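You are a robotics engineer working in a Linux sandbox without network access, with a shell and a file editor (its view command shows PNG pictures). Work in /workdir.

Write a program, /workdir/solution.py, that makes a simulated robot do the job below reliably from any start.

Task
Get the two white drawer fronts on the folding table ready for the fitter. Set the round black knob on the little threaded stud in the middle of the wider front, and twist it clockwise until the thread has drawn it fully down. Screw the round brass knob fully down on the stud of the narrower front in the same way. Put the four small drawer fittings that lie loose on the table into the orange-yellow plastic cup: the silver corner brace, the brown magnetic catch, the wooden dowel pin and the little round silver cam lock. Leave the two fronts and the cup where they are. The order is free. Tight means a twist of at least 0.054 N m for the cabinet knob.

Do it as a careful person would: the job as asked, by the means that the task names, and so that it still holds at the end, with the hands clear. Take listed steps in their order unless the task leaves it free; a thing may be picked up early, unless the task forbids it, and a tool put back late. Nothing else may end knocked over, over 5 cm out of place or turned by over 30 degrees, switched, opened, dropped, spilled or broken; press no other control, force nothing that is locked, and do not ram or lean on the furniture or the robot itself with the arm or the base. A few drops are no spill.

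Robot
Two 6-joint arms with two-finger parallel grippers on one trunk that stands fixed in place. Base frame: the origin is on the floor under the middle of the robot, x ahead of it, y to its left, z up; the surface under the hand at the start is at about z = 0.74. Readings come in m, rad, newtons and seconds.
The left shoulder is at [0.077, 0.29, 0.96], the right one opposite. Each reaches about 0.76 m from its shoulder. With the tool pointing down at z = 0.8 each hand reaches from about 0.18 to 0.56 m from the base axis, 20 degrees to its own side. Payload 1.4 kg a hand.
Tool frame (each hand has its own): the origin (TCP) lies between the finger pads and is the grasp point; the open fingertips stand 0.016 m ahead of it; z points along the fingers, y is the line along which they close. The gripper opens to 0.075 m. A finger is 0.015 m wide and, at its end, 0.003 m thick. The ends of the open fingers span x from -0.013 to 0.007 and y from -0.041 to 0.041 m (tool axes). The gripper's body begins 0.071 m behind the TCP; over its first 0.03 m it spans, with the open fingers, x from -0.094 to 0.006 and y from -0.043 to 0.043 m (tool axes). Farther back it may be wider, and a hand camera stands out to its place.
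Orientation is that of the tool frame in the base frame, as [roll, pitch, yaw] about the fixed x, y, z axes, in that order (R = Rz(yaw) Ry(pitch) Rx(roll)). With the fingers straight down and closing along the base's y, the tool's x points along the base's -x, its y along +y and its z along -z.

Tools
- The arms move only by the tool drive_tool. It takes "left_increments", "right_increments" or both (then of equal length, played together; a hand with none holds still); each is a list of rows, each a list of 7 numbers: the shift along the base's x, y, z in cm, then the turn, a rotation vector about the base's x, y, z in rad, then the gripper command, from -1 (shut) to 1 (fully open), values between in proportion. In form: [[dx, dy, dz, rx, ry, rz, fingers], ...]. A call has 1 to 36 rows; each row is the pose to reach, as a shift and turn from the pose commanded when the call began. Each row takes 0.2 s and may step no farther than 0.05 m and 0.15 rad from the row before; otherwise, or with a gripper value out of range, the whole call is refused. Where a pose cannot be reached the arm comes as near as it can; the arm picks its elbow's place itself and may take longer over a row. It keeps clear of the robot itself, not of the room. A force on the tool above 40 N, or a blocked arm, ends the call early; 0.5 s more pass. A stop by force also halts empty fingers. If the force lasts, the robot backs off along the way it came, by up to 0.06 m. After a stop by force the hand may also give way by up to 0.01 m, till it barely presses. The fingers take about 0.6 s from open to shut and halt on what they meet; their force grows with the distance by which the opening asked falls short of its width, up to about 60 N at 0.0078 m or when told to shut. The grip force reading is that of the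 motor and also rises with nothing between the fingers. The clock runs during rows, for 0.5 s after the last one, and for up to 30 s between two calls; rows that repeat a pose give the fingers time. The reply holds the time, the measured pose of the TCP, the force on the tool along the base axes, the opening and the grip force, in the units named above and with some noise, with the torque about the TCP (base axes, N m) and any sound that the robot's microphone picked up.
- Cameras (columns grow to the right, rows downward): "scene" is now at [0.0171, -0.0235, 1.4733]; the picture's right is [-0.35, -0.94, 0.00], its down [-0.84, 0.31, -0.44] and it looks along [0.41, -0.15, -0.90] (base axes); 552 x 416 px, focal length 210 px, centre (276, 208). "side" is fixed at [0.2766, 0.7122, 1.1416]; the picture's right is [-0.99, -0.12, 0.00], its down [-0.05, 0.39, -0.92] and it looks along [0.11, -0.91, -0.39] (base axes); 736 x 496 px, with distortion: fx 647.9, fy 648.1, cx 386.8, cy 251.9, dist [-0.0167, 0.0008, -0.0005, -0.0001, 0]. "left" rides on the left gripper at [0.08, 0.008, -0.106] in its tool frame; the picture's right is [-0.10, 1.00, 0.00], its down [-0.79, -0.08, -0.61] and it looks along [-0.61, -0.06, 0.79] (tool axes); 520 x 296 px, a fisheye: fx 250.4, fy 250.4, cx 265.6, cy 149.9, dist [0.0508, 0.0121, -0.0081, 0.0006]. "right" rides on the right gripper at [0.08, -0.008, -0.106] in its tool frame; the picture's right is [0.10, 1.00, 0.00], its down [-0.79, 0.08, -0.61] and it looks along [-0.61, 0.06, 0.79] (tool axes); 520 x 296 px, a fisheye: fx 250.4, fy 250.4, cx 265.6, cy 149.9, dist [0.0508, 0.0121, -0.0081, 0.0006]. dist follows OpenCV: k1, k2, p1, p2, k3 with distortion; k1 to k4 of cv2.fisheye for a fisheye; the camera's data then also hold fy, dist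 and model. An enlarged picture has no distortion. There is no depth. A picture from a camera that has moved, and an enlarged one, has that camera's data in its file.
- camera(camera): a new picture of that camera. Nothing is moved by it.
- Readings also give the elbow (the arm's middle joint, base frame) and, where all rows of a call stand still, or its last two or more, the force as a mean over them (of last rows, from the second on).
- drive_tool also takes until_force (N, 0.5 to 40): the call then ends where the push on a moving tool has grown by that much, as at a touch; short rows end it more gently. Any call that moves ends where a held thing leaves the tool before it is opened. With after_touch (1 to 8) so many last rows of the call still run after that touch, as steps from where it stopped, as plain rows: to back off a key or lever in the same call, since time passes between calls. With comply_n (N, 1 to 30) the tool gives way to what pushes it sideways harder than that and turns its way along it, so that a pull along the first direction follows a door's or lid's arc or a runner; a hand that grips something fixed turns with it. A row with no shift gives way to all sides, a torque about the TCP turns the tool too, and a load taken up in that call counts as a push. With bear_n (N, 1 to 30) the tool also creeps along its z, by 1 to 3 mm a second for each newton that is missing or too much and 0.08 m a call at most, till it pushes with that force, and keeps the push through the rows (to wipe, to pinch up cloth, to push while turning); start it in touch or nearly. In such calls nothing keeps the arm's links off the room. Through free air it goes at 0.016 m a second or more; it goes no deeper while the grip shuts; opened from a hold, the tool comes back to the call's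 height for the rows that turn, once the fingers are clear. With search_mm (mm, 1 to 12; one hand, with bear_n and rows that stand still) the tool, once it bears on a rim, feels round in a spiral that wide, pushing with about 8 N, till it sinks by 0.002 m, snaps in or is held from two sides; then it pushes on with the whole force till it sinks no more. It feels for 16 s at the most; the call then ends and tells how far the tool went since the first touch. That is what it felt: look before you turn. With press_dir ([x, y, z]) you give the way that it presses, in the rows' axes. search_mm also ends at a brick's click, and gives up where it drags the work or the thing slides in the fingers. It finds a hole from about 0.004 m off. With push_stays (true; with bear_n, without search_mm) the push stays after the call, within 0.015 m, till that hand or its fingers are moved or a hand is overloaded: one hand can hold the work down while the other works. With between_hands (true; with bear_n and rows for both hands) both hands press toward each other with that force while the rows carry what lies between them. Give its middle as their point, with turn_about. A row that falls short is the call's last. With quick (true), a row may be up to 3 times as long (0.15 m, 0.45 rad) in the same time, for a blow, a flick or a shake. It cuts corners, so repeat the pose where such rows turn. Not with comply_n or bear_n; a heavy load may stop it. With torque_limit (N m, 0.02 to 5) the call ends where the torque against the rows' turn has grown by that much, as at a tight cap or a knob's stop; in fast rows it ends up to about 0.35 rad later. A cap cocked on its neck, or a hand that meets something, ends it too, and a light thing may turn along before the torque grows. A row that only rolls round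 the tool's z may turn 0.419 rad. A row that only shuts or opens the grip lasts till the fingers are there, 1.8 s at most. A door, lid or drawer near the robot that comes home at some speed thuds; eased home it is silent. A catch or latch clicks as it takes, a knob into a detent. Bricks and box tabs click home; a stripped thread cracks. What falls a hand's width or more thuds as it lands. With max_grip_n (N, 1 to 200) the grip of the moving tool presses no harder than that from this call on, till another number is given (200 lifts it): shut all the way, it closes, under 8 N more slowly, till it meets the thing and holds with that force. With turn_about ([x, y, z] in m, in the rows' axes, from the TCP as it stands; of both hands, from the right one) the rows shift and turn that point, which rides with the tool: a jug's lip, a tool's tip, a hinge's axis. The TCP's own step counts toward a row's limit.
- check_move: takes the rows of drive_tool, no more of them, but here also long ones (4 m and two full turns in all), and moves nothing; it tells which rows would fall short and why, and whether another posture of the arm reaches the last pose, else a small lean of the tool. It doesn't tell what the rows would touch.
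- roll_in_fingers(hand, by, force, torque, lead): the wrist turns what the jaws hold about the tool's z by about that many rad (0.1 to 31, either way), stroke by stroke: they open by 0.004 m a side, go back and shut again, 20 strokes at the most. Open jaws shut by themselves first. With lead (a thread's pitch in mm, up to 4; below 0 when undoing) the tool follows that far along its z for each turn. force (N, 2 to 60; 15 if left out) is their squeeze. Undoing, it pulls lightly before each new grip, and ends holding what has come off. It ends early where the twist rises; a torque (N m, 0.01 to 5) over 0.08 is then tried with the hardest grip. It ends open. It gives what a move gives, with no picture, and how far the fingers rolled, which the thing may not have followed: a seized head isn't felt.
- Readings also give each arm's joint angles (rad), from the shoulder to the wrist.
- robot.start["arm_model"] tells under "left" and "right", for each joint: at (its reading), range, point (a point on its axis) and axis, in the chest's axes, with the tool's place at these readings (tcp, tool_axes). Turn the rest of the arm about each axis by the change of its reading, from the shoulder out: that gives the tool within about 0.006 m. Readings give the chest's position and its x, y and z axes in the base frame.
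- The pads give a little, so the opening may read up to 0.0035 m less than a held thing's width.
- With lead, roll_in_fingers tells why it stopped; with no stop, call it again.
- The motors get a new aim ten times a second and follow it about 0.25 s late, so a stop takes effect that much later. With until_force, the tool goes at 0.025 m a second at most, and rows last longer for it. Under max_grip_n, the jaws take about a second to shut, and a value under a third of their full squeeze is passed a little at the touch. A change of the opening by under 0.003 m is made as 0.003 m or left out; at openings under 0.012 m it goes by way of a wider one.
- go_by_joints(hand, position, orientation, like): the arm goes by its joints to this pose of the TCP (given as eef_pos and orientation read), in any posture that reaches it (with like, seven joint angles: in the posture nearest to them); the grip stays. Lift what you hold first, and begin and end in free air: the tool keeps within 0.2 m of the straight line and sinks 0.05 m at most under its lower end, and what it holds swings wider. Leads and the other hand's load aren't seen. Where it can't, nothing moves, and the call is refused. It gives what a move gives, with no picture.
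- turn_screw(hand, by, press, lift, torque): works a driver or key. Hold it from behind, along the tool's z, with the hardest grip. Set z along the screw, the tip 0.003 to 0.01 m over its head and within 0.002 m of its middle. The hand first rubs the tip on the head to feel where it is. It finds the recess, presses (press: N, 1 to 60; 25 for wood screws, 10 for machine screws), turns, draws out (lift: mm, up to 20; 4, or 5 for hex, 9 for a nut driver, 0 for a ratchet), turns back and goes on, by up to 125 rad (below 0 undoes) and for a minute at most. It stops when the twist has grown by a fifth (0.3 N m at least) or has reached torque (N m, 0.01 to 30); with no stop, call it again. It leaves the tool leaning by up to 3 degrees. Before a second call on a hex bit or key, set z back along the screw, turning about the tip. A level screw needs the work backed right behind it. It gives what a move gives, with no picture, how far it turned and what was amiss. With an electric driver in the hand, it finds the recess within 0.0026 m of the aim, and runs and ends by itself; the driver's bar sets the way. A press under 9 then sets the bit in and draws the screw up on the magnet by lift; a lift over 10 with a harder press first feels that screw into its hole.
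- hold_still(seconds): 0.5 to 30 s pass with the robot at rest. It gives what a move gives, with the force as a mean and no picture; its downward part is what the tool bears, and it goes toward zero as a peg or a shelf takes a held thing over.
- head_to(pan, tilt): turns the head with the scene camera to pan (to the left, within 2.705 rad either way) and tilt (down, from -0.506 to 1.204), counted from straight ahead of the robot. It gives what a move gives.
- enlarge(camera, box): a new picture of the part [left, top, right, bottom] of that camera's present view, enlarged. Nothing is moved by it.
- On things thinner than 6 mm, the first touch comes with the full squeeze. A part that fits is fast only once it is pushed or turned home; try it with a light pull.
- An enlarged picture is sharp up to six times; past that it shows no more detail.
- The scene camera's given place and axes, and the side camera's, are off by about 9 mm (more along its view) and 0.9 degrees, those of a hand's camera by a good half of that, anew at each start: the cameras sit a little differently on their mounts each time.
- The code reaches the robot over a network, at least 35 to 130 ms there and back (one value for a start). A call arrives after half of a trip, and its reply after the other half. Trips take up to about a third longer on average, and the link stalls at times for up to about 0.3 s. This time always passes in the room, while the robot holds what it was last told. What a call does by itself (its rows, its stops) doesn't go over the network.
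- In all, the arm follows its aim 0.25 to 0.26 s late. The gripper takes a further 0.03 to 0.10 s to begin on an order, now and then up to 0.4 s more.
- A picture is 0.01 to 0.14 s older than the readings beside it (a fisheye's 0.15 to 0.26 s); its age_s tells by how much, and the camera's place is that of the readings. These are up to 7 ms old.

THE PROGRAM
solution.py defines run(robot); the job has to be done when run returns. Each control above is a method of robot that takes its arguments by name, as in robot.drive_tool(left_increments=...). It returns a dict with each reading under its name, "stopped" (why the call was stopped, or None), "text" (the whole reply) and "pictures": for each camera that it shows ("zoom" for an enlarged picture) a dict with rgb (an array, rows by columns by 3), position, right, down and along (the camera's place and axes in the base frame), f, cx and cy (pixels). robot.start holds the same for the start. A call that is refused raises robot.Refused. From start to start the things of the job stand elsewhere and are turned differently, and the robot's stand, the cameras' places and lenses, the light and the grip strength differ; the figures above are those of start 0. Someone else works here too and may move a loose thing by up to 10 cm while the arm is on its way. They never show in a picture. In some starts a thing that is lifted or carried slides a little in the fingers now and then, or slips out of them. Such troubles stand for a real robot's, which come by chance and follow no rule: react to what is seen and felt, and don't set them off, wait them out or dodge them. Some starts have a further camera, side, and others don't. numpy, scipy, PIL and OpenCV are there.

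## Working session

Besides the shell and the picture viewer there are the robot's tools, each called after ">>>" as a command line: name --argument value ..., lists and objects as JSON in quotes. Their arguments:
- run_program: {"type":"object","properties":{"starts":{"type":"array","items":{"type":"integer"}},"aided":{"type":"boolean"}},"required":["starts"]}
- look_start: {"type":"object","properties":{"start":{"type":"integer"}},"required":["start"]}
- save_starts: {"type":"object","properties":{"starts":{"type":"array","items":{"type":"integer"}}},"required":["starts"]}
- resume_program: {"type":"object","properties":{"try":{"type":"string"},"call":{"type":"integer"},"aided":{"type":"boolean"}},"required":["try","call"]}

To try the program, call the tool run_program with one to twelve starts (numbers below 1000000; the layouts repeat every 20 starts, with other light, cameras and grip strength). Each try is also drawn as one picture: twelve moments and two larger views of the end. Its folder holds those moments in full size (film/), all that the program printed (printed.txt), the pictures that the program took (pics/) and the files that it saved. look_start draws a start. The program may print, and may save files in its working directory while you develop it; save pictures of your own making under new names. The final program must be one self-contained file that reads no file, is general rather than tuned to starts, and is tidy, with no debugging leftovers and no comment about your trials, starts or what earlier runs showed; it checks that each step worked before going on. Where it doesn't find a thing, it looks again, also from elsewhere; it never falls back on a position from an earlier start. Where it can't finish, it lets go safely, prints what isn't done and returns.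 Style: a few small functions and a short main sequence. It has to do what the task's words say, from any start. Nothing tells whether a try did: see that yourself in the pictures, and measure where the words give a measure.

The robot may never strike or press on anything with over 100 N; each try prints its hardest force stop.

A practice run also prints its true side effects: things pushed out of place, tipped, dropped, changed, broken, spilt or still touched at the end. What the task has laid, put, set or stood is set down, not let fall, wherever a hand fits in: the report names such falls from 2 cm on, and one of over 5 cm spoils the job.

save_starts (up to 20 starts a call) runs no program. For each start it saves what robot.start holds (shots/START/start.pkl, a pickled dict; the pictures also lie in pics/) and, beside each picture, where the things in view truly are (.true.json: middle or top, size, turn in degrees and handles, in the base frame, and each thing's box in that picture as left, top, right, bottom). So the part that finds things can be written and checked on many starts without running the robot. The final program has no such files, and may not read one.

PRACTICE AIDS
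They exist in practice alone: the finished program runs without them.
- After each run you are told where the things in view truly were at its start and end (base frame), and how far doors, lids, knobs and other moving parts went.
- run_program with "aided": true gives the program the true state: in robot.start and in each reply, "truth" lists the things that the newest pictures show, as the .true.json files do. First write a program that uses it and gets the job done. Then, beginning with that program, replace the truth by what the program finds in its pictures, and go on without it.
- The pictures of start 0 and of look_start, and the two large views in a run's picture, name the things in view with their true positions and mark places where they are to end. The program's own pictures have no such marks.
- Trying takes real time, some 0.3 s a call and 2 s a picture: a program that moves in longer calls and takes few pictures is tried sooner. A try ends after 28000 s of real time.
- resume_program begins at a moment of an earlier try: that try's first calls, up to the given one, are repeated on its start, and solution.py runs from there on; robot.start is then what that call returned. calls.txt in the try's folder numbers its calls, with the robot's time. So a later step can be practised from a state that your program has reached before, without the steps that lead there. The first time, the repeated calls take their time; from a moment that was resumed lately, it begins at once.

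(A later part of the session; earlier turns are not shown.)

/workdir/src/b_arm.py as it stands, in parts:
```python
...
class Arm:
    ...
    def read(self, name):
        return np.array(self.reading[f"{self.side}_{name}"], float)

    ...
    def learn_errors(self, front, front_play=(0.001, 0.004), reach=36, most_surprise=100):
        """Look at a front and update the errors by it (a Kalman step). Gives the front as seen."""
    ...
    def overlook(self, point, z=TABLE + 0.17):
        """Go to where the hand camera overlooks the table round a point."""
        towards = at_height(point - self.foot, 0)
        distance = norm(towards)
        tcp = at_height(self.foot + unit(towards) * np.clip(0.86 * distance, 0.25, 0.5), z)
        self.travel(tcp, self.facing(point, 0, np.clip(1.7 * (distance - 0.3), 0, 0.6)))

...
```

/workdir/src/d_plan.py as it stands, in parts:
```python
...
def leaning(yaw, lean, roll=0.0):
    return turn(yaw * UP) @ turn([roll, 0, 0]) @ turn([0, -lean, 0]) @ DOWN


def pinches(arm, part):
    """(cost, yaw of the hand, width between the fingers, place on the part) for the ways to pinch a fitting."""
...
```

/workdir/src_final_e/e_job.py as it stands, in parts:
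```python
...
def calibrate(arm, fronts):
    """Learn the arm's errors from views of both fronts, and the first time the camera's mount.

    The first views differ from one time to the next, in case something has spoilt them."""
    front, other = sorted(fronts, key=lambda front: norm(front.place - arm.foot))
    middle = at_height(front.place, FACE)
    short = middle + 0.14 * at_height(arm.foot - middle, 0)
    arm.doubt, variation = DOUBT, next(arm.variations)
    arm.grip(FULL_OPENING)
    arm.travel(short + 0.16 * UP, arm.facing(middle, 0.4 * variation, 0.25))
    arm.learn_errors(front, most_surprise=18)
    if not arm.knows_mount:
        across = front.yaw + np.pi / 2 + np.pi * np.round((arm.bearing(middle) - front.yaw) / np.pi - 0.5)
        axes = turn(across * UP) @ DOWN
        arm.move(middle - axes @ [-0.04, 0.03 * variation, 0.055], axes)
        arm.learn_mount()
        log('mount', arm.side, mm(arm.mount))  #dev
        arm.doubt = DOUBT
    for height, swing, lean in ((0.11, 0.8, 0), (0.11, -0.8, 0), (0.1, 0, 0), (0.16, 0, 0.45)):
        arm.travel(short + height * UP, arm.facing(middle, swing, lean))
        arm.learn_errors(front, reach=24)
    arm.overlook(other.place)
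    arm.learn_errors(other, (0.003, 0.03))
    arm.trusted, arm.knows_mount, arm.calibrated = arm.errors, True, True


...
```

```bash
cd /workdir; cat src/e_job.py | sed -n 53,460p
```

```text
    check_held(grasp)


def let_go(arm, room):
    arm.load = None
    arm.grip(min(arm.read("width") + room, FULL_OPENING))


def pick_low(grasp):
    """Take a thing with the fingertips on what it lies on."""
    arm = grasp.arm
    arm.grip(grasp.opening)
    for height, go in ((HOVER, arm.travel), (0.03, arm.move)):
        go(grasp.above(height), grasp.axes)
        view = arm.look(LOOK_BOX)
        keep(grasp.thing.name, view, arm.robot)  #dev
        grasp.adjust_to(spot(view, grasp.thing))
        grasp.draw_in(view)
    arm.settle(grasp.above(STRAIGHT_DOWN), grasp.axes, within=0.0015)
    height = touch_down(arm, grasp.tcp, grasp.axes, 0.016)
    if height > 0.014:
        raise Trouble("the fingertips do not get down beside it")
    sight = grasp.thing.middle - view.place
    grasp.adjust_to(replace(grasp.thing, place=grasp.thing.place + sight * height / sight[2]))
    log('  touch', mm(height), 'lean', dg(np.arccos(-grasp.axes[2, 2])), 'off', mm(grasp.tcp - arm.pose()[0]))  #dev
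    if norm(grasp.tcp - arm.pose()[0]) > 0.0035:
        arm.move(grasp.tcp + 0.008 * UP, grasp.axes)
        touch_down(arm, grasp.tcp, grasp.axes, 0.008)
    arm.bear(abs(grasp.axes[2, 1]) * (grasp.opening - grasp.width) / 2)    # a hand that leans aside sinks as it shuts
    close_on(grasp)


def lift(grasp):
    """Go up from a pose the way the hand came."""
    for height in (STRAIGHT_DOWN, HOVER) if grasp.slanted else ():
        grasp.arm.move(grasp.above(height), grasp.axes)
    grasp.arm.rise()


def set_down(grasp):
    """Put what the hand holds down at a pose, and let it go."""
    arm = grasp.arm
    arm.rise()
    arm.travel(grasp.above(HOVER), grasp.axes)
    arm.move(grasp.above(0.025), grasp.axes)
    touch_down(arm, grasp.tcp, grasp.axes, 0.016)
    arm.look(); tell(arm.robot, grasp.tcp, '  touched'); state(arm, '  touched')  #dev
    let_go(arm, 0.016)
    arm.look(); tell(arm.robot, grasp.tcp, '  opened')  #dev
    arm.move(grasp.above(0.04), grasp.axes)
    arm.rise()


def lower(arm, z):
    """Sink in short steps to a height, or till the hand or its load rests on something.

    Gives how far the aim has run ahead of the hand."""
    height, stalls, ahead = arm.pose()[0][2] - z, 0, 0.0
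    while stalls < 5 and height > 0.002 + 0.005 * stalls:
        arm.bear(0.004)
        before, height = height, arm.pose()[0][2] - z
        stalls = stalls + 1 if before - height < 0.001 else 0
        ahead += 0.004 - (before - height)
        state(arm, f'  in cup {mm(arm.pose()[0] - arm.goal)} ahead {mm(ahead)}')  #dev
    return ahead


def put_in_cup(job, name):
    cup = job.things["cup"]
    grasp = job.take(job.look_at(name), job.arms, fitting_grasps, cup)
    arm = grasp.arm
    release = plan_release(grasp, cup, job.fronts, job.filled)
    back = 0.1 * max(np.arccos(-release.axes[2, 2]) - 0.3, 0) * unit(arm.foot - release.tcp)
    arm.travel(arm.above(release.tcp + back, release.axes), release.axes)
    view = arm.look()
    keep('cup', view, arm.robot)  #dev
    check_held(grasp)
    place, _ = fit_round(view, spot(view, cup, 0.04, 0.25), np.eye(3), (0.01, 0.01, 0.006, 0, 0))
    if abs(place[2] - TABLE) > 0.016:
        raise Trouble("the cup is not where it was")
    release = plan_release(grasp, Thing("cup", place), job.fronts, job.filled)
    log('  release lean', dg(np.arccos(-release.axes[2, 2])), 'low', mm((release.tcp + grasp.held() @ release.axes.T)[:, 2].min() - place[2]), 'cup', mm(place), mm(cup.place), 'room', mm(abs(Thing('cup', place).distance(release.tcp + hand_points(grasp.width + RELEASE_ROOM) @ release.axes.T)).min()))  #dev
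    arm.move(release.tcp + CUP_ENTRY * UP, release.axes)
    arm.settle(release.tcp + 0.045 * UP, release.axes, within=0.002)
    arm.goal = release.tcp  #dev
    ahead = lower(arm, release.tcp[2])
    put = arm.pose()[0] + underside(grasp.held() @ release.axes.T) - place
    if put[2] > 0.042:
        raise Trouble("the hand does not get into the cup")
    arm.look(); tell(arm.robot, place, '  ')  #dev
    let_go(arm, RELEASE_ROOM)
    job.filled.append(put)
    job.tick_off(name)
    del job.things[name]
    arm.bear(-ahead)
    state(arm, '  eased')  #dev
    arm.move(release.tcp + CUP_ENTRY * UP, release.axes)
    log('  out', mm(arm.pose()[0] - release.tcp - CUP_ENTRY * UP))  #dev
    arm.rise()


def see_knob(arm, knob, reach=0.006):
    """A standing knob just under the hand."""
    view = arm.look(NEAR_BOX)
    keep(knob.name, view, arm.robot)  #dev
    foot, _ = fit_round(view, spot(view, knob, reach), np.eye(3), (0.005, 0.005, 0.004, 0.008, 0.008))
    if foot[2] < knob.place[2] - 0.011:
        raise Trouble("it does not stand on its foot")
    return Thing(knob.name, foot)


def pick_knob(grasp):
    """Take a standing knob by its head, on the tool's axis."""
    arm = grasp.arm
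    arm.grip(grasp.opening)
    arm.travel(grasp.tcp + HOVER * UP, grasp.axes)
    grasp.adjust_to(spot(arm.look(LOOK_BOX), grasp.thing))
    arm.move(grasp.tcp + 0.02 * UP, grasp.axes)
    grasp.adjust_to(see_knob(arm, grasp.thing))
    arm.settle(grasp.tcp, grasp.axes)
    grasp.adjust_to(see_knob(arm, grasp.thing))
    if norm((grasp.tcp - arm.pose()[0]) * [1, 1, 0.4]) > 0.0012:
        arm.settle(grasp.tcp, grasp.axes)
    close_on(grasp)


def fetch(job, name, screwer):
    """The knob, standing handy for the screwing arm.

    One that has fallen over, is too far, or was tried in vain close by the stand is first stood on its front."""
    front = job.things[FRONT_OF[name]]
    for arms in (job.arms, *[[screwer]] * 5):
        knob = job.look_at(name)
        hemmed_in = job.failures[name] and STAND.outside(knob.place) < 0.075
        if not knob.tilt and not hemmed_in and norm((knob.place - screwer.foot)[:2]) < 0.475:
            return knob
        grasp = job.take(knob, arms, fetching_grasps, front)
        grasp.arm.overlook(front.place)
        landing = plan_landing(grasp, grasp.arm.learn_errors(front, LOOSE), screwer, job.things)
        log('  landing', mm(landing.thing.place), dg(landing.thing.tilt), 'z', dg(landing.axes[:2, 2]))  #dev
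        check_held(grasp)
        set_down(landing)
        grasp.arm.look(); tell(job.robot, landing.thing.place, '  landed')  #dev
        job.things[name] = landing.thing
    raise Trouble("it does not get to stand")


def twist(arm, pivot, angle, lead=LEAD, step=0.08, **options):
    """Turn the hand about an upright axis, clockwise if the angle is above 0. Gives how far it has turned."""
    tcp, axes = arm.pose()
    angles = angle * np.append(np.linspace(0, 1, int(abs(angle) / step) + 2)[1:], 1)
    poses = [(pivot + turn(-a * UP) @ (tcp - pivot) - a * lead * UP, turn(-a * UP) @ axes) for a in angles]
    arm.follow(arm.path_through(poses, partly=True), **options)
    short = turn_vector(arm.pose()[1] @ axes.T @ turn(angle * UP))[2]
    return angle - (short if short > -1 else short + 2 * np.pi)


def held_knob(grasp, view):
    """The foot and the upright axis of the knob in the fingers."""
    check_held(grasp)
    tcp, axes = grasp.arm.pose()
    knob = spot(view, Thing(grasp.thing.name, tcp + axes @ [0, 0, KNOB_GRIP]), 0.007)
    foot, knob_axes = fit_round(view, knob, axes @ DOWN, (0.004, 0.002, 0.004, 0.015, 0.1))
    log('  in hand', mm((foot - tcp) @ axes), dg((axes.T @ knob_axes)[:2, 2]), 'tcp', mm(tcp))  #dev
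    return foot, knob_axes[:, 2]


def set_on_stud(grasp, front, swing):
    """Stand the held knob upright on its stud. Gives the stud's place."""
    arm, above = grasp.arm, at_height(front.place, FACE + HOVER)
    arm.travel(above, arm.facing(above, swing))
    stud = arm.learn_errors(front, LOOSE).place + front.size * UP
    arm.settle(stud + 0.062 * UP, arm.facing(stud, swing), within=0.001)
    view = arm.look(NEAR_BOX)
    keep('stud', view, arm.robot, pose=arm.pose())  #dev
    tell(arm.robot, stud, f'  stud {mm(stud)}')  #dev
    stud = spot(view, Thing("stud", stud), 0.004, 0.2).place
    foot, upright = held_knob(grasp, view)
    for _ in range(5):
        tcp, axes = arm.pose()
        righting = turn(np.cross(upright, UP))
        tcp, axes = stud + STUD_HEIGHT * UP + righting @ (tcp - foot), righting @ axes
        arm.settle(tcp + 0.005 * UP, axes, within=0.0005)
        foot, upright = held_knob(grasp, arm.look(NEAR_BOX))
        tell(arm.robot, stud, f'  over {mm(foot - stud)}')  #dev
        if norm((foot - stud)[:2]) < 0.0015:
            touch_down(arm, tcp, axes, 0.008)
            check_held(grasp)
            return stud
    raise Trouble("the knob does not stay over the stud")


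def see_on_stud(arm, name, front):
    """The front, the foot of the knob on its stud and the gap between them."""
    front = arm.learn_errors(front, LOOSE)
    foot = see_knob(arm, Thing(name, at_height(front.place, FACE + STUD_HEIGHT / 2)), 0.012).place
    gap = foot[2] - front.place[2] - front.size[2]
    tell(arm.robot, foot, f'  gap {mm(gap)} foot {mm(foot)} front {mm(front.place)} {dg(front.yaw)}')  #dev
    return Thing(front.name, at_height(foot, TABLE), front.yaw), foot, gap


def swing_back(arm, swing):
    """Let the knob go and swing the hand back round it."""
    arm.grip(KNOB_OPENING)
    tcp, axes = arm.pose()
    back = arm.facing(tcp).T @ axes
    twist(arm, tcp, np.arctan2(-back[1, 0], back[0, 0]) - swing, lead=0, step=0.12)


def tighten(arm, front, foot, room):
    """Turn in small steps till the front turns along or the fingers slip: either takes well over the twist asked.

    Gives whether the knob is tight, and how far the hand has turned."""
    before, turned, torques = arm.learn_errors(front, LOOSE).yaw, 0.0, [0.0] * 8
    for _ in range(int(room / FINE_TURN)):
        turned += twist(arm, foot, FINE_TURN)
        along = before - arm.learn_errors(front, LOOSE).yaw
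        torques.append(arm.read("wrist_torque")[2])
        tell(arm.robot, foot, f'    fine {turned:.2f} along {dg(along)} T {arm.read("wrist_torque")} F {arm.read("force")}')  #dev
        if along > (0.022 if torques[-1] > 0.18 else 0.04) or torques[-1] > MOST_TORQUE:
            return True, turned
    return np.median(torques[-8:]) > SLIP_TORQUE, turned


def stroke_on(job, grasp, front, stroke):
    """Grip the knob and turn it by a stroke at most, the last bit finely. Gives whether it is tight."""
    arm, name, foot, tight = grasp.arm, grasp.thing.name, grasp.thing.place, False
    arm.settle(grasp.tcp, grasp.axes, within=0.0007)
    close_on(grasp)
    arm.bear(PRESS)
    coarse = min(stroke, job.to_turn[name] - 0.15)
    turned = twist(arm, foot, coarse, torque_limit=0.05) if coarse > 0.1 else 0
    job.to_turn[name] -= turned
    state(arm, f'  stroke {turned:.2f}')  #dev
    if turned < stroke - 0.1 and job.to_turn[name] < 1.5:
        tight, turned = tighten(arm, front, foot, min(stroke - turned, 1.0))
        job.to_turn[name] -= turned
    arm.bear(-PRESS)
    return tight


def run_down(job, arm, name, swings):
    """Turn the knob on its stud, stroke by stroke, till it is tight and is seen to be seated."""
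    front, stroke = job.things[FRONT_OF[name]], swings[0] - swings[1] - 0.05
    for _ in range(int(18 / stroke) + 2):
        swing_back(arm, swings[0])
        front, foot, gap = see_on_stud(arm, name, front)
        log('  to turn', round(job.to_turn[name], 2), round(gap / LEAD, 2))  #dev
        if gap < job.to_turn[name] * LEAD - 0.0035:
            del job.to_turn[name]
            raise Trouble("the thread has not taken")
        job.to_turn[name] = np.clip(job.to_turn[name], gap / LEAD - 1.8, gap / LEAD + 1.5)
        if stroke_on(job, upright_grasp(arm, Thing(name, foot), swings[0], KNOB_OPENING), front, stroke):
            arm.grip(KNOB_OPENING)
            front, _, gap = see_on_stud(arm, name, front)
            if gap < 0.003:
                return
    raise Trouble("the knob does not get tight")


def screw_on(job, name):
    front = job.things[FRONT_OF[name]]
    stud = at_height(front.place, FACE)
    arm = job.nearest_arm(stud)
    swings = swing_range(arm, stud)
    if name in job.to_turn and norm((job.things[name].place - stud)[:2]) < 0.02:
        arm.grip(KNOB_OPENING)
        for height, go in ((HOVER, arm.travel), (0.055, arm.move)):
            go(stud + height * UP, arm.facing(stud, swings[0]))
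    else:
        grasp = job.take(fetch(job, name, arm), [arm], screwing_grasps, front)
        log('  swings', swings)  #dev
        stud = set_on_stud(grasp, front, swings[0])
        arm.bear(PRESS)
        arm.load, job.things[name], job.to_turn[name] = None, Thing(name, stud), STUD_HEIGHT / LEAD
        arm.look(NEAR_BOX); tell(arm.robot, stud, '  pressed'); state(arm, '  pressed')  #dev
        job.to_turn[name] -= twist(arm, stud, swings[0] - swings[1] - 0.1)
        arm.look(NEAR_BOX); tell(arm.robot, stud, '  turned'); state(arm, '  turned')  #dev
        arm.bear(-PRESS)
    run_down(job, arm, name, swings)
    job.tick_off(name)
    arm.rise()


def withdraw(arm):
    """Put back what the hand still holds, open it and take it out of the way."""
    with suppress(Trouble, arm.robot.Refused):
        if arm.load and holds(arm.load):
            set_down(arm.load)
    arm.errors, arm.calibrated = arm.trusted, False
    with suppress(Trouble, arm.robot.Refused):
        let_go(arm, 0.016)
        arm.park()


class Job:
    """What is known of the table, and what is left to do."""

    def __init__(self, robot):
        self.robot, self.arms = robot, [Arm(robot, "left"), Arm(robot, "right")]
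        self.to_do, self.failures = [*FITTINGS, *FRONT_OF], Counter()
        self.things, self.fronts, self.first_views = {}, [], []
        self.lifted, self.missed = [], []  # things as they lay when they were taken, or tried in vain
        self.tried = []                    # the grasps so far
        self.filled = []                   # where in the cup fittings were put
        self.to_turn = {}                  # for each knob on its stud, how far it should still turn

    def at_hand(self):
        """What is in sight and not done, in order; what has failed twice waits for the others."""
        names = [name for name in (*FITTINGS, *FRONT_OF) if name in self.things and name in (*FITTINGS, *self.to_do)]
        names = [name for name in names if self.failures[name] < TRIES]
        return sorted(names, key=lambda name: self.failures[name] // 2)

    def missing(self):
        return [name for name in self.to_do if name not in self.things and self.failures[name] < TRIES]

    def tick_off(self, name):
        self.to_do = [other for other in self.to_do if other != name]

    def ready(self, arm):
        """Get the other arm out of the way, and this one calibrated."""
        for other in self.arms:
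            if other is not arm:
                other.park()
        if not arm.calibrated:
            calibrate(arm, self.fronts)
        return arm

    def nearest_arm(self, place):
        return self.ready(min(self.arms, key=lambda arm: norm(place - arm.foot)))

    def look_at(self, name):
        """A thing as last seen or, if it has been handled and so may have fallen, as a hand camera shows it now."""
        thing = self.things[name]
        if not self.failures[name] and all(other.name != name for other in self.lifted):
            return thing
        arm = self.nearest_arm(thing.place)
        arm.overlook(thing.place, CRUISE)
        view = mute_fronts(arm.look(LOOK_BOX), self.fronts)
        keep('look ' + name, view, self.robot)  #dev
        if in_cup(view, thing, self.things["cup"]):
            return thing
        found = [pair for tilt in postures(name) for pair in candidates([view], name, [thing.place], 0.04, 1, tilt)]
        log('  look', name, [(round(s, 2), *mm(t.place).round().astype(int).tolist(), round(np.degrees(t.yaw)), round(np.degrees(t.tilt))) for s, t in found]); tell(self.robot, thing.place, '   ')  #dev
        score, seen = max(found, key=lambda pair: pair[0], default=(0, thing))
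        if score < 0.33:
            self.missed.append(thing)
            raise Trouble("it is not where it was")
        if score > 0.55:
            self.missed = [other for other in self.missed if other.name != name]
        return resting(view, seen, self.fronts)

    def take(self, thing, arms, grasps, goal):
        """Pick a thing up, with the arm and the grasp that best take it to a goal. Gives the grasp."""
        tried = [old for old in self.tried if old.thing.same_as(thing)]
        grasp = plan_grasp(arms, grasps, thing, goal.place, self.things, tried)
        if not grasp.arm.calibrated:
            self.ready(grasp.arm)
            return self.take(thing, arms, grasps, goal)
        log('  grasp', grasp.arm.side, mm(grasp.tcp), 'z', dg(grasp.axes[:2, 2]), 'y', dg(grasp.axes[:, 1]), mm(grasp.opening), 'tilt', dg(thing.tilt), 'slanted' * grasp.slanted)  #dev
        self.ready(grasp.arm)
        self.tried.append(grasp)
        self.missed.append(thing)
        (pick_knob if grasps is screwing_grasps else pick_low)(grasp)
        self.lifted.append(self.missed.pop())
        grasp.arm.load = grasp
        lift(grasp)
        check_held(grasp)
        return grasp

    def doubt(self, thing):
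        """What tells against a match: it was tried in vain, or it was there before the real thing was moved."""
        moved = thing.tilt or any(other.name == thing.name for other in self.lifted)
        if moved and not any(map(thing.same_as, self.lifted + self.missed)):
            return max(refine(self.first_views, thing, 0.008, yaw_step(thing))[0] - 0.3, 0)
        return 0.12 * sum(map(thing.same_as, self.missed))

    def search(self, views, names, spots):
        """Add the named things that these views show to the known ones, the clearest first."""
        found = []
        for name in names:
            may_have_fallen = name in self.to_do and self.failures[name]
            for tilt in postures(name) if may_have_fallen else [0]:
                for score, thing in candidates(views, name, spots, 0.05, 8, tilt):
                    view = best_view(views, thing.place)
                    thing = resting(view, thing, self.fronts)
                    near = any(norm((thing.place - arm.foot)[:2]) < 0.72 for arm in self.arms)
                    if name == "cup" or near and not in_cup(view, thing, self.things["cup"]):
                        found.append((score - self.doubt(thing), thing))
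        for score, thing in sorted(found, key=lambda pair: -pair[0]):
            least = 0.42 - 0.035 * min(self.failures[thing.name], 2)
            least = least if thing.name in self.to_do else SURE_SCORES.get(thing.name, 0.42)
            if score > least and all(other.distance(thing.middle) > 0.004 for other in self.things.values()):
                self.things.setdefault(thing.name, thing)
        for name in names: log('  found', name, [(round(s, 2), *mm(t.place).round().astype(int).tolist(), round(np.degrees(t.yaw)), *([f't{np.degrees(t.tilt):.0f}'] if t.tilt else []), *('*' if t is self.things.get(name) else '')) for s, t in sorted(found, key=lambda p: -p[0]) if t.name == name][:4])  #dev

    def survey(self, pan):
        """Find with the head camera what is on the table, and so also that the fittings done have left it."""
        for arm in self.arms:
            arm.park()
        self.fronts, tiles, middle = head_views(self.robot, pan)
        self.things, self.first_views = {front.name: front for front in self.fronts}, self.first_views or tiles
        spots = grid(middle, 0.09, (7, 9))
        self.search(tiles, ["cup"], spots)
        if "cup" not in self.things:
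            raise Trouble("the cup is not in sight")
        self.search(tiles, [*FITTINGS, *FRONT_OF], spots)
        for name in self.to_turn:
```

```bash
cd /workdir; sed -n 460,560p src/e_job.py; grep -n "def fit_fronts" -A60 src/c_see.py; python3 mont.py 2 1 runs/063_start593/pics/033_zoom.png runs/063_start593/pics/037_zoom.png runs/063_start593/pics/074_zoom.png runs/063_start593/pics/078_zoom.png
```

```text
        for name in self.to_turn:
            self.things.setdefault(name, Thing(name, at_height(self.things[FRONT_OF[name]].place, FACE)))

    def look_closer(self):
        """Look for what is missing with the hand cameras: where it was last taken, round the cup and the fronts.

        What is not found so is to be looked at once more where it was last tried."""
        lost = {thing.name: thing for thing in self.lifted if thing.name in self.missing()}
        for thing, arm in product((*lost.values(), self.things["cup"], *self.fronts), self.arms):
            if self.missing() and abs(arm.bearing(thing.place)) < 1.1:
                self.ready(arm).overlook(thing.place)
                view = mute_fronts(arm.look(), self.fronts)
                keep('closer', view, arm.robot)  #dev
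                self.search([view], self.missing(), grid(thing.place, 0.09, (5, 5)))
        self.things.update({thing.name: thing for thing in self.missed if thing.name in self.missing()})
        self.failures.update(self.missing())


def run(robot):
    robot = Spy(robot); t0 = time.time()  #dev
    job = Job(robot)
    for pan in (0, 0, 0.15, -0.15) * 4:
        name = "survey"
        try:
            job.survey(pan)
            job.look_closer()
            if not job.at_hand() and not job.missing():
                break
            for name in job.at_hand():
                log('==', name, robot.n, round(time.time() - t0), max(a.reading['time'] for a in job.arms))  #dev
                (put_in_cup if name in FITTINGS else screw_on)(job, name)
        except (Trouble, ValueError, cv2.error, robot.Refused) as trouble:
            print(f"{name}: {trouble}")
            log('TROUBLE', name, trouble, robot.n)  #dev
            job.failures[name] += 1
            for arm in job.arms:
                withdraw(arm)
        finally:  #dev
            dump(robot)  #dev
    for arm in job.arms:
        withdraw(arm)
    print(f"Not done: {', '.join(job.to_do)}." if job.to_do else "Done.")
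    log('END', job.to_do, round(time.time() - t0))  #dev
```

View /tmp/m.png

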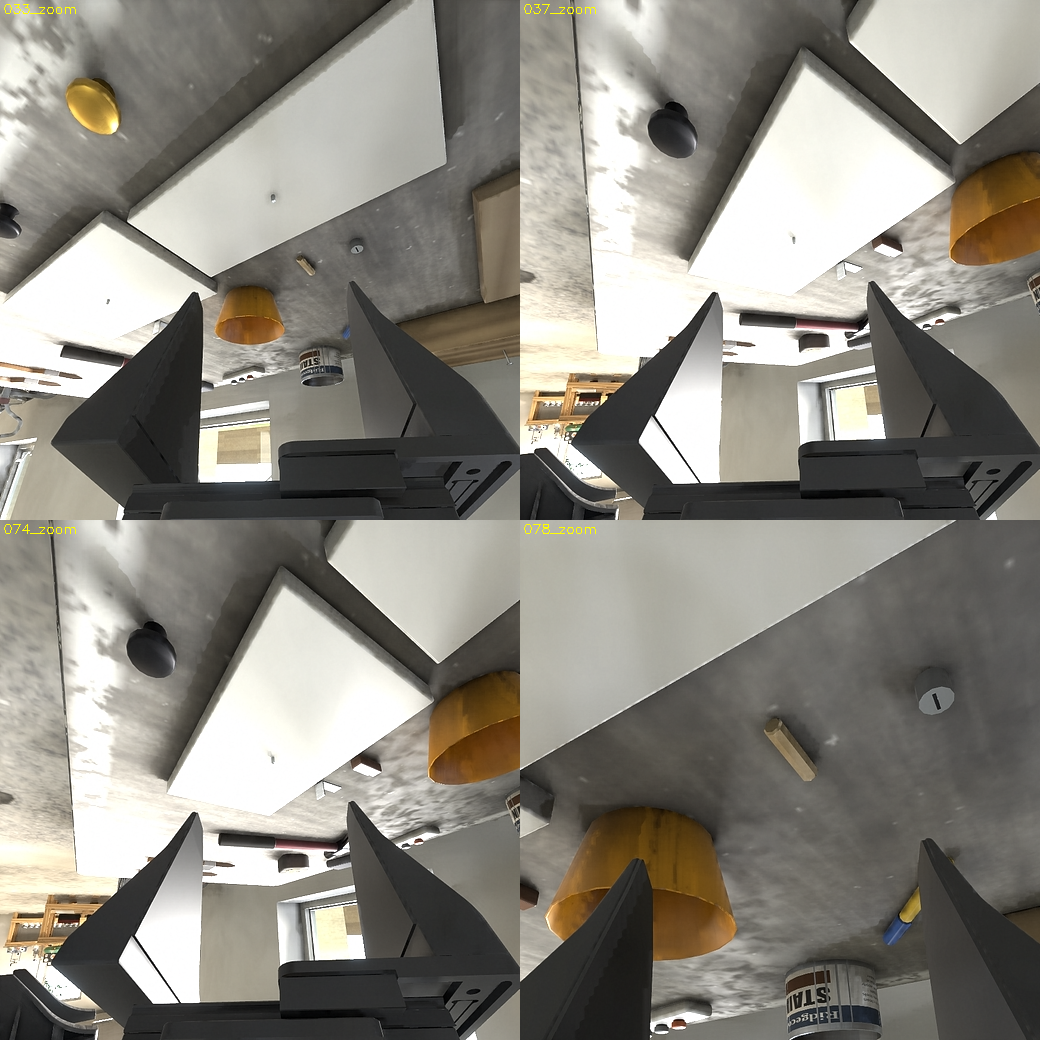

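```bash
cd /workdir; python3 - <<'E'
import re
p='src/e_job.py'; s=open(p).read()
s=s.replace("""    arm.overlook(other.place)
    arm.learn_errors(other, (0.003, 0.03))
""","""    arm.overlook(other.place)
    with suppress(Trouble):    # this view only refines, and glare may hide the edges at such a slant
        arm.learn_errors(other, (0.003, 0.03))
""")
open(p,'w').write(s)
E
sed -n 95,146p src/d_plan.py; grep -n "def fit_fronts" -A50 src/*.py | head -80
```

```text
    """The cost of having little room."""
    return 150 * np.maximum(0.008 - room, 0) + 600 * np.maximum(0.004 - room, 0)


def cheapest(choices, things, height, spare_reach=0.0):
    """The best of these (cost, grasp) pairs: in reach from a height above, with room and with a free view."""
    best, least = None, np.inf
    for cost, grasp in sorted(choices, key=lambda choice: choice[0]):
        if cost >= least:
            break
        arm = grasp.arm
        tcps = np.array([grasp.tcp, grasp.above(height)]) + spare_reach * unit(at_height(grasp.tcp - arm.foot, 0))
        if arm.span(tcps, grasp.axes).max() < LONGEST_SPAN + 0.005:
            room = hand_room(grasp, things)
            cost += crowding(room) + 100 * max(0.015 - sight_room(grasp, things), 0)
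            if cost < least and room > -0.003 and all(arm.reaches(tcp, grasp.axes) for tcp in tcps):
                best, least = grasp, cost
    if best is None:
        raise Trouble("there is no clear way to it")
    return best


def leaning(yaw, lean, roll=0.0):
    return turn(yaw * UP) @ turn([roll, 0, 0]) @ turn([0, -lean, 0]) @ DOWN


def pinches(arm, part):
    """(cost, yaw of the hand, width between the fingers, place on the part) for the ways to pinch a fitting."""
    length, width, _ = part.size
    if part.round:
        return [(abs(swing) / 5, arm.bearing(part.place) + swing, width, (0, 0, 0)) for swing in np.linspace(-2, 2, 11)]
    aside, stations = 0, (0, -0.014, 0.014) if length > 0.03 else (0,)
    if part.name == "brace":
        aside, width, stations = (0.006 * np.sin(part.tilt), 0.012, (0.006,)) if part.tilt else (0, width, (-0.012,))
    across = [(2 * abs(skew) + 0.7 * (station != stations[0]), part.yaw + flip + skew, width, (station, aside, 0))
              for flip, skew, station in product((0, np.pi), (0, -0.25, 0.25), stations)]
    return across + [(0.6, part.yaw + quarter, length, (0, aside, 0)) for quarter in (-np.pi / 2, np.pi / 2)]


def fitting_grasps(arm, part):
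    """(cost, grasp) for the ways to take a fitting, with the fingertips on what it lies on."""
    leans = np.radians(np.arange(-30, 51, 5))
    for (cost, yaw, width, target), lean, roll in product(pinches(arm, part), leans, (0, -0.2, 0.2, -0.35, 0.35)):
        axes = leaning(yaw, lean, roll)
        ahead = 0.006 * np.sin(lean) - np.copysign(0.007, lean) * np.cos(lean)
        tcp = part.to_world(target) + turn(yaw * UP) @ [ahead, 0, 0] - axes @ TIP_CORNERS[int(lean < 0)]
        for room, slanted in product((0.026, 0.014), (False, True)):
            raised = tcp + abs(roll) * (width + room + 0.006) / 2 * UP
            yield (cost + max(lean, -2 * lean) + 2 * abs(roll) + 20 * (0.026 - room) + 0.6 * slanted,
                   Grasp(arm, part, raised, axes, width, width + room, slanted))


src/a_core.py:204:def fit_fronts(view, fronts, camera_play, front_play, reach=36):
src/a_core.py-205-    """Move the camera and the fronts, each within its play (m, rad), till the edges agree with the picture.
src/a_core.py-206-
src/a_core.py-207-    Gives the camera's twist, its covariance and the fronts as moved."""
src/a_core.py-208-    spread = np.concatenate([np.repeat(camera_play, 3), np.tile(np.repeat(front_play, [2, 1]), len(fronts))])
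src/a_core.py-209-    changes = np.zeros(len(spread))
src/a_core.py-210-
src/a_core.py-211-    def moved(trial):
src/a_core.py-212-        return [front.shifted(change) for front, change in zip(fronts, trial[6:].reshape(-1, 3))]
src/a_core.py-213-
src/a_core.py-214-    def misfit(trial):
src/a_core.py-215-        gaps = ((view.pixels(rim(moved(trial))[0], trial[:6]) - edges) * normals).sum(1)
src/a_core.py-216-        return np.append(gaps[seen], trial / spread)
src/a_core.py-217-
src/a_core.py-218-    for search in np.geomspace(reach, 3, 6):
src/a_core.py-219-        edges, normals, seen = white_edges(view, *rim(moved(changes)), search, changes[:6])
src/a_core.py-220-        fit = least_squares(misfit, changes, loss="cauchy", f_scale=max(search / 6, 0.7), x_scale=spread, xtol=1e-4)
src/a_core.py-221-        changes = fit.x
src/a_core.py-222-    in_sight = (sample(view.free, view.pixels(rim(moved(changes))[0], changes[:6])) > 0.99).sum()
src/a_core.py-223-    if (abs(fit.fun[:seen.sum()]) < 1.2).sum() < max(0.65 * in_sight, 20):
src/a_core.py-224-        raise Trouble("the front's edges are not where they were")
src/a_core.py-225-    return changes[:6], np.linalg.inv(fit.jac.T @ fit.jac + np.diag(spread ** -2.0))[:6, :6], moved(changes)
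src/a_core.py-226-
src/a_core.py-227-
src/a_core.py-228-def fingertip_pixels(view, expected):
src/a_core.py-229-    """The two dark fingertips against a white front, near where they are expected."""
src/a_core.py-230-    grey, tips = view.rgb.mean(2), []
src/a_core.py-231-    across = unit(expected[1] - expected[0])
src/a_core.py-232-    ahead = np.array([across[1], -across[0]])
src/a_core.py-233-    steps = np.arange(-80, 80, 0.25)
src/a_core.py-234-    for guess in expected:
src/a_core.py-235-        grid = guess + steps[:, None, None] * ahead + steps[None, :, None] * across
src/a_core.py-236-        patch = sample(grey, np.clip(grid, 0, len(grey) - 1))
src/a_core.py-237-        dark, light = np.percentile(patch, [1, 75])
src/a_core.py-238-        labels, _ = ndimage.label(patch < (dark + light) / 2)
src/a_core.py-239-        if dark > 0.6 * light or not labels[0].any():
src/a_core.py-240-            raise Trouble("the fingertips do not stand out")
src/a_core.py-241-        finger = labels == np.bincount(labels[0][labels[0] > 0]).argmax()
src/a_core.py-242-        end = np.nonzero(finger.any(1))[0].max()
src/a_core.py-243-        if not 30 < end < len(steps) - 5 or finger[end - 20].sum() > 100:
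src/a_core.py-244-            raise Trouble("the fingertips do not stand out")
src/a_core.py-245-        tips.append(guess + steps[end] * ahead + steps[finger[end - 20]].mean() * across)
src/a_core.py-246-    return np.array(tips)
src/a_core.py-247-
src/a_core.py-248-
```

```bash
cd /workdir; grep -n "SIZES\|^FITTINGS" -A3 src/a_core.py | head -30; python3 - <<'E'
p='src/d_plan.py'; s=open(p).read()
old="""    for (cost, yaw, width, target), lean, roll in product(pinches(arm, part), leans, (0, -0.2, 0.2, -0.35, 0.35)):
        axes = leaning(yaw, lean, roll)
"""
new="""    for (cost, yaw, width, target), lean, roll in product(pinches(arm, part), leans, (0, -0.2, 0.2, -0.35, 0.35)):
        if abs(roll) * width > 0.009:    # the upper finger would pass over it
            continue
        axes = leaning(yaw, lean, roll)
"""
assert old in s
open(p,'w').write(s.replace(old,new))
E
./mk.sh final; cp solution.py /tmp/final_f.py; diff /tmp/final_e.py /tmp/final_f.py; awk 'length>120' solution.py | wc -l
```

```text
27:FITTINGS = ("dowel", "cam lock", "catch", "brace")
28-FRONT_OF = {"black knob": "wide front", "brass knob": "narrow front"}
29:SIZES = {"wide front": (0.28, 0.17, 0.019), "narrow front": (0.28, 0.12, 0.019), "cup": (0.108, 0.108, 0.061),
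30-         "black knob": (0.032, 0.032, 0.029), "brass knob": (0.032, 0.032, 0.029),
31-         "catch": (0.044, 0.016, 0.013), "dowel": (0.04, 0.0095, 0.01), "cam lock": (0.015, 0.015, 0.012),
32-         "brace": (0.04, 0.016, 0.024), "stud": (0.004, 0.004, 0.008), "stand": (0.33, 0.9, 0.12)}
--
35:KNOB_WIDTH, STUD_HEIGHT = SIZES["black knob"][0], SIZES["stud"][2]
36-LEAD = 0.004 / (2 * np.pi)                 # the thread draws a knob down by this for each radian
37-LOOSE = (0.015, 0.1)                       # the play (m, rad) of a front that may have been pushed
38-
--
142:        return abs(turn([self.tilt, 0, 0])) @ SIZES[self.name]
143-
144-    @property
145-    def middle(self):
1475 ../solution.py
42a43
> FINGER_ROOT = -0.072                       # along z, where the gripper's body begins
254a256
> MOST_INWARD = 1.25                         # swung farther than this, the upper arm meets the trunk
327c329,330
<         return self.angles_for(tcp, axes, spare=spare) is not None
---
>         angles = self.angles_for(tcp, axes, spare=spare)
>         return angles is not None and angles[0] < MOST_INWARD
911a915,916
>         if abs(roll) * width > 0.009:    # the upper finger would pass over it
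>             continue
959c964,966
<     """The pose that brings a held fitting low into the cup, clear of its wall and beside the places filled."""
---
>     """The pose that brings a held fitting low into the cup, clear of its wall and beside the places filled.
> 
>     Below the rim, the fitting and the fingers belong inside the wall and the rest of the hand outside."""
973c980,982
<             totals = costs[near] + 2 * crowding(np.minimum(abs(cup.distance(placed)).min(1), clearance(placed, fronts)))
---
>             inside = (hand[:, 2] > FINGER_ROOT) & (placed[..., 2] < cup.place[2] + cup.size[2])
>             room = (np.where(inside, -1, 1) * cup.distance(placed)).min(1)
>             totals = costs[near] + 2 * crowding(np.minimum(room, clearance(placed, fronts)))
1026c1035,1036
<     arm.learn_errors(other, (0.003, 0.03))
---
>     with suppress(Trouble):    # this view only refines, and glare may hide the edges at such a slant
>         arm.learn_errors(other, (0.003, 0.03))
0
```

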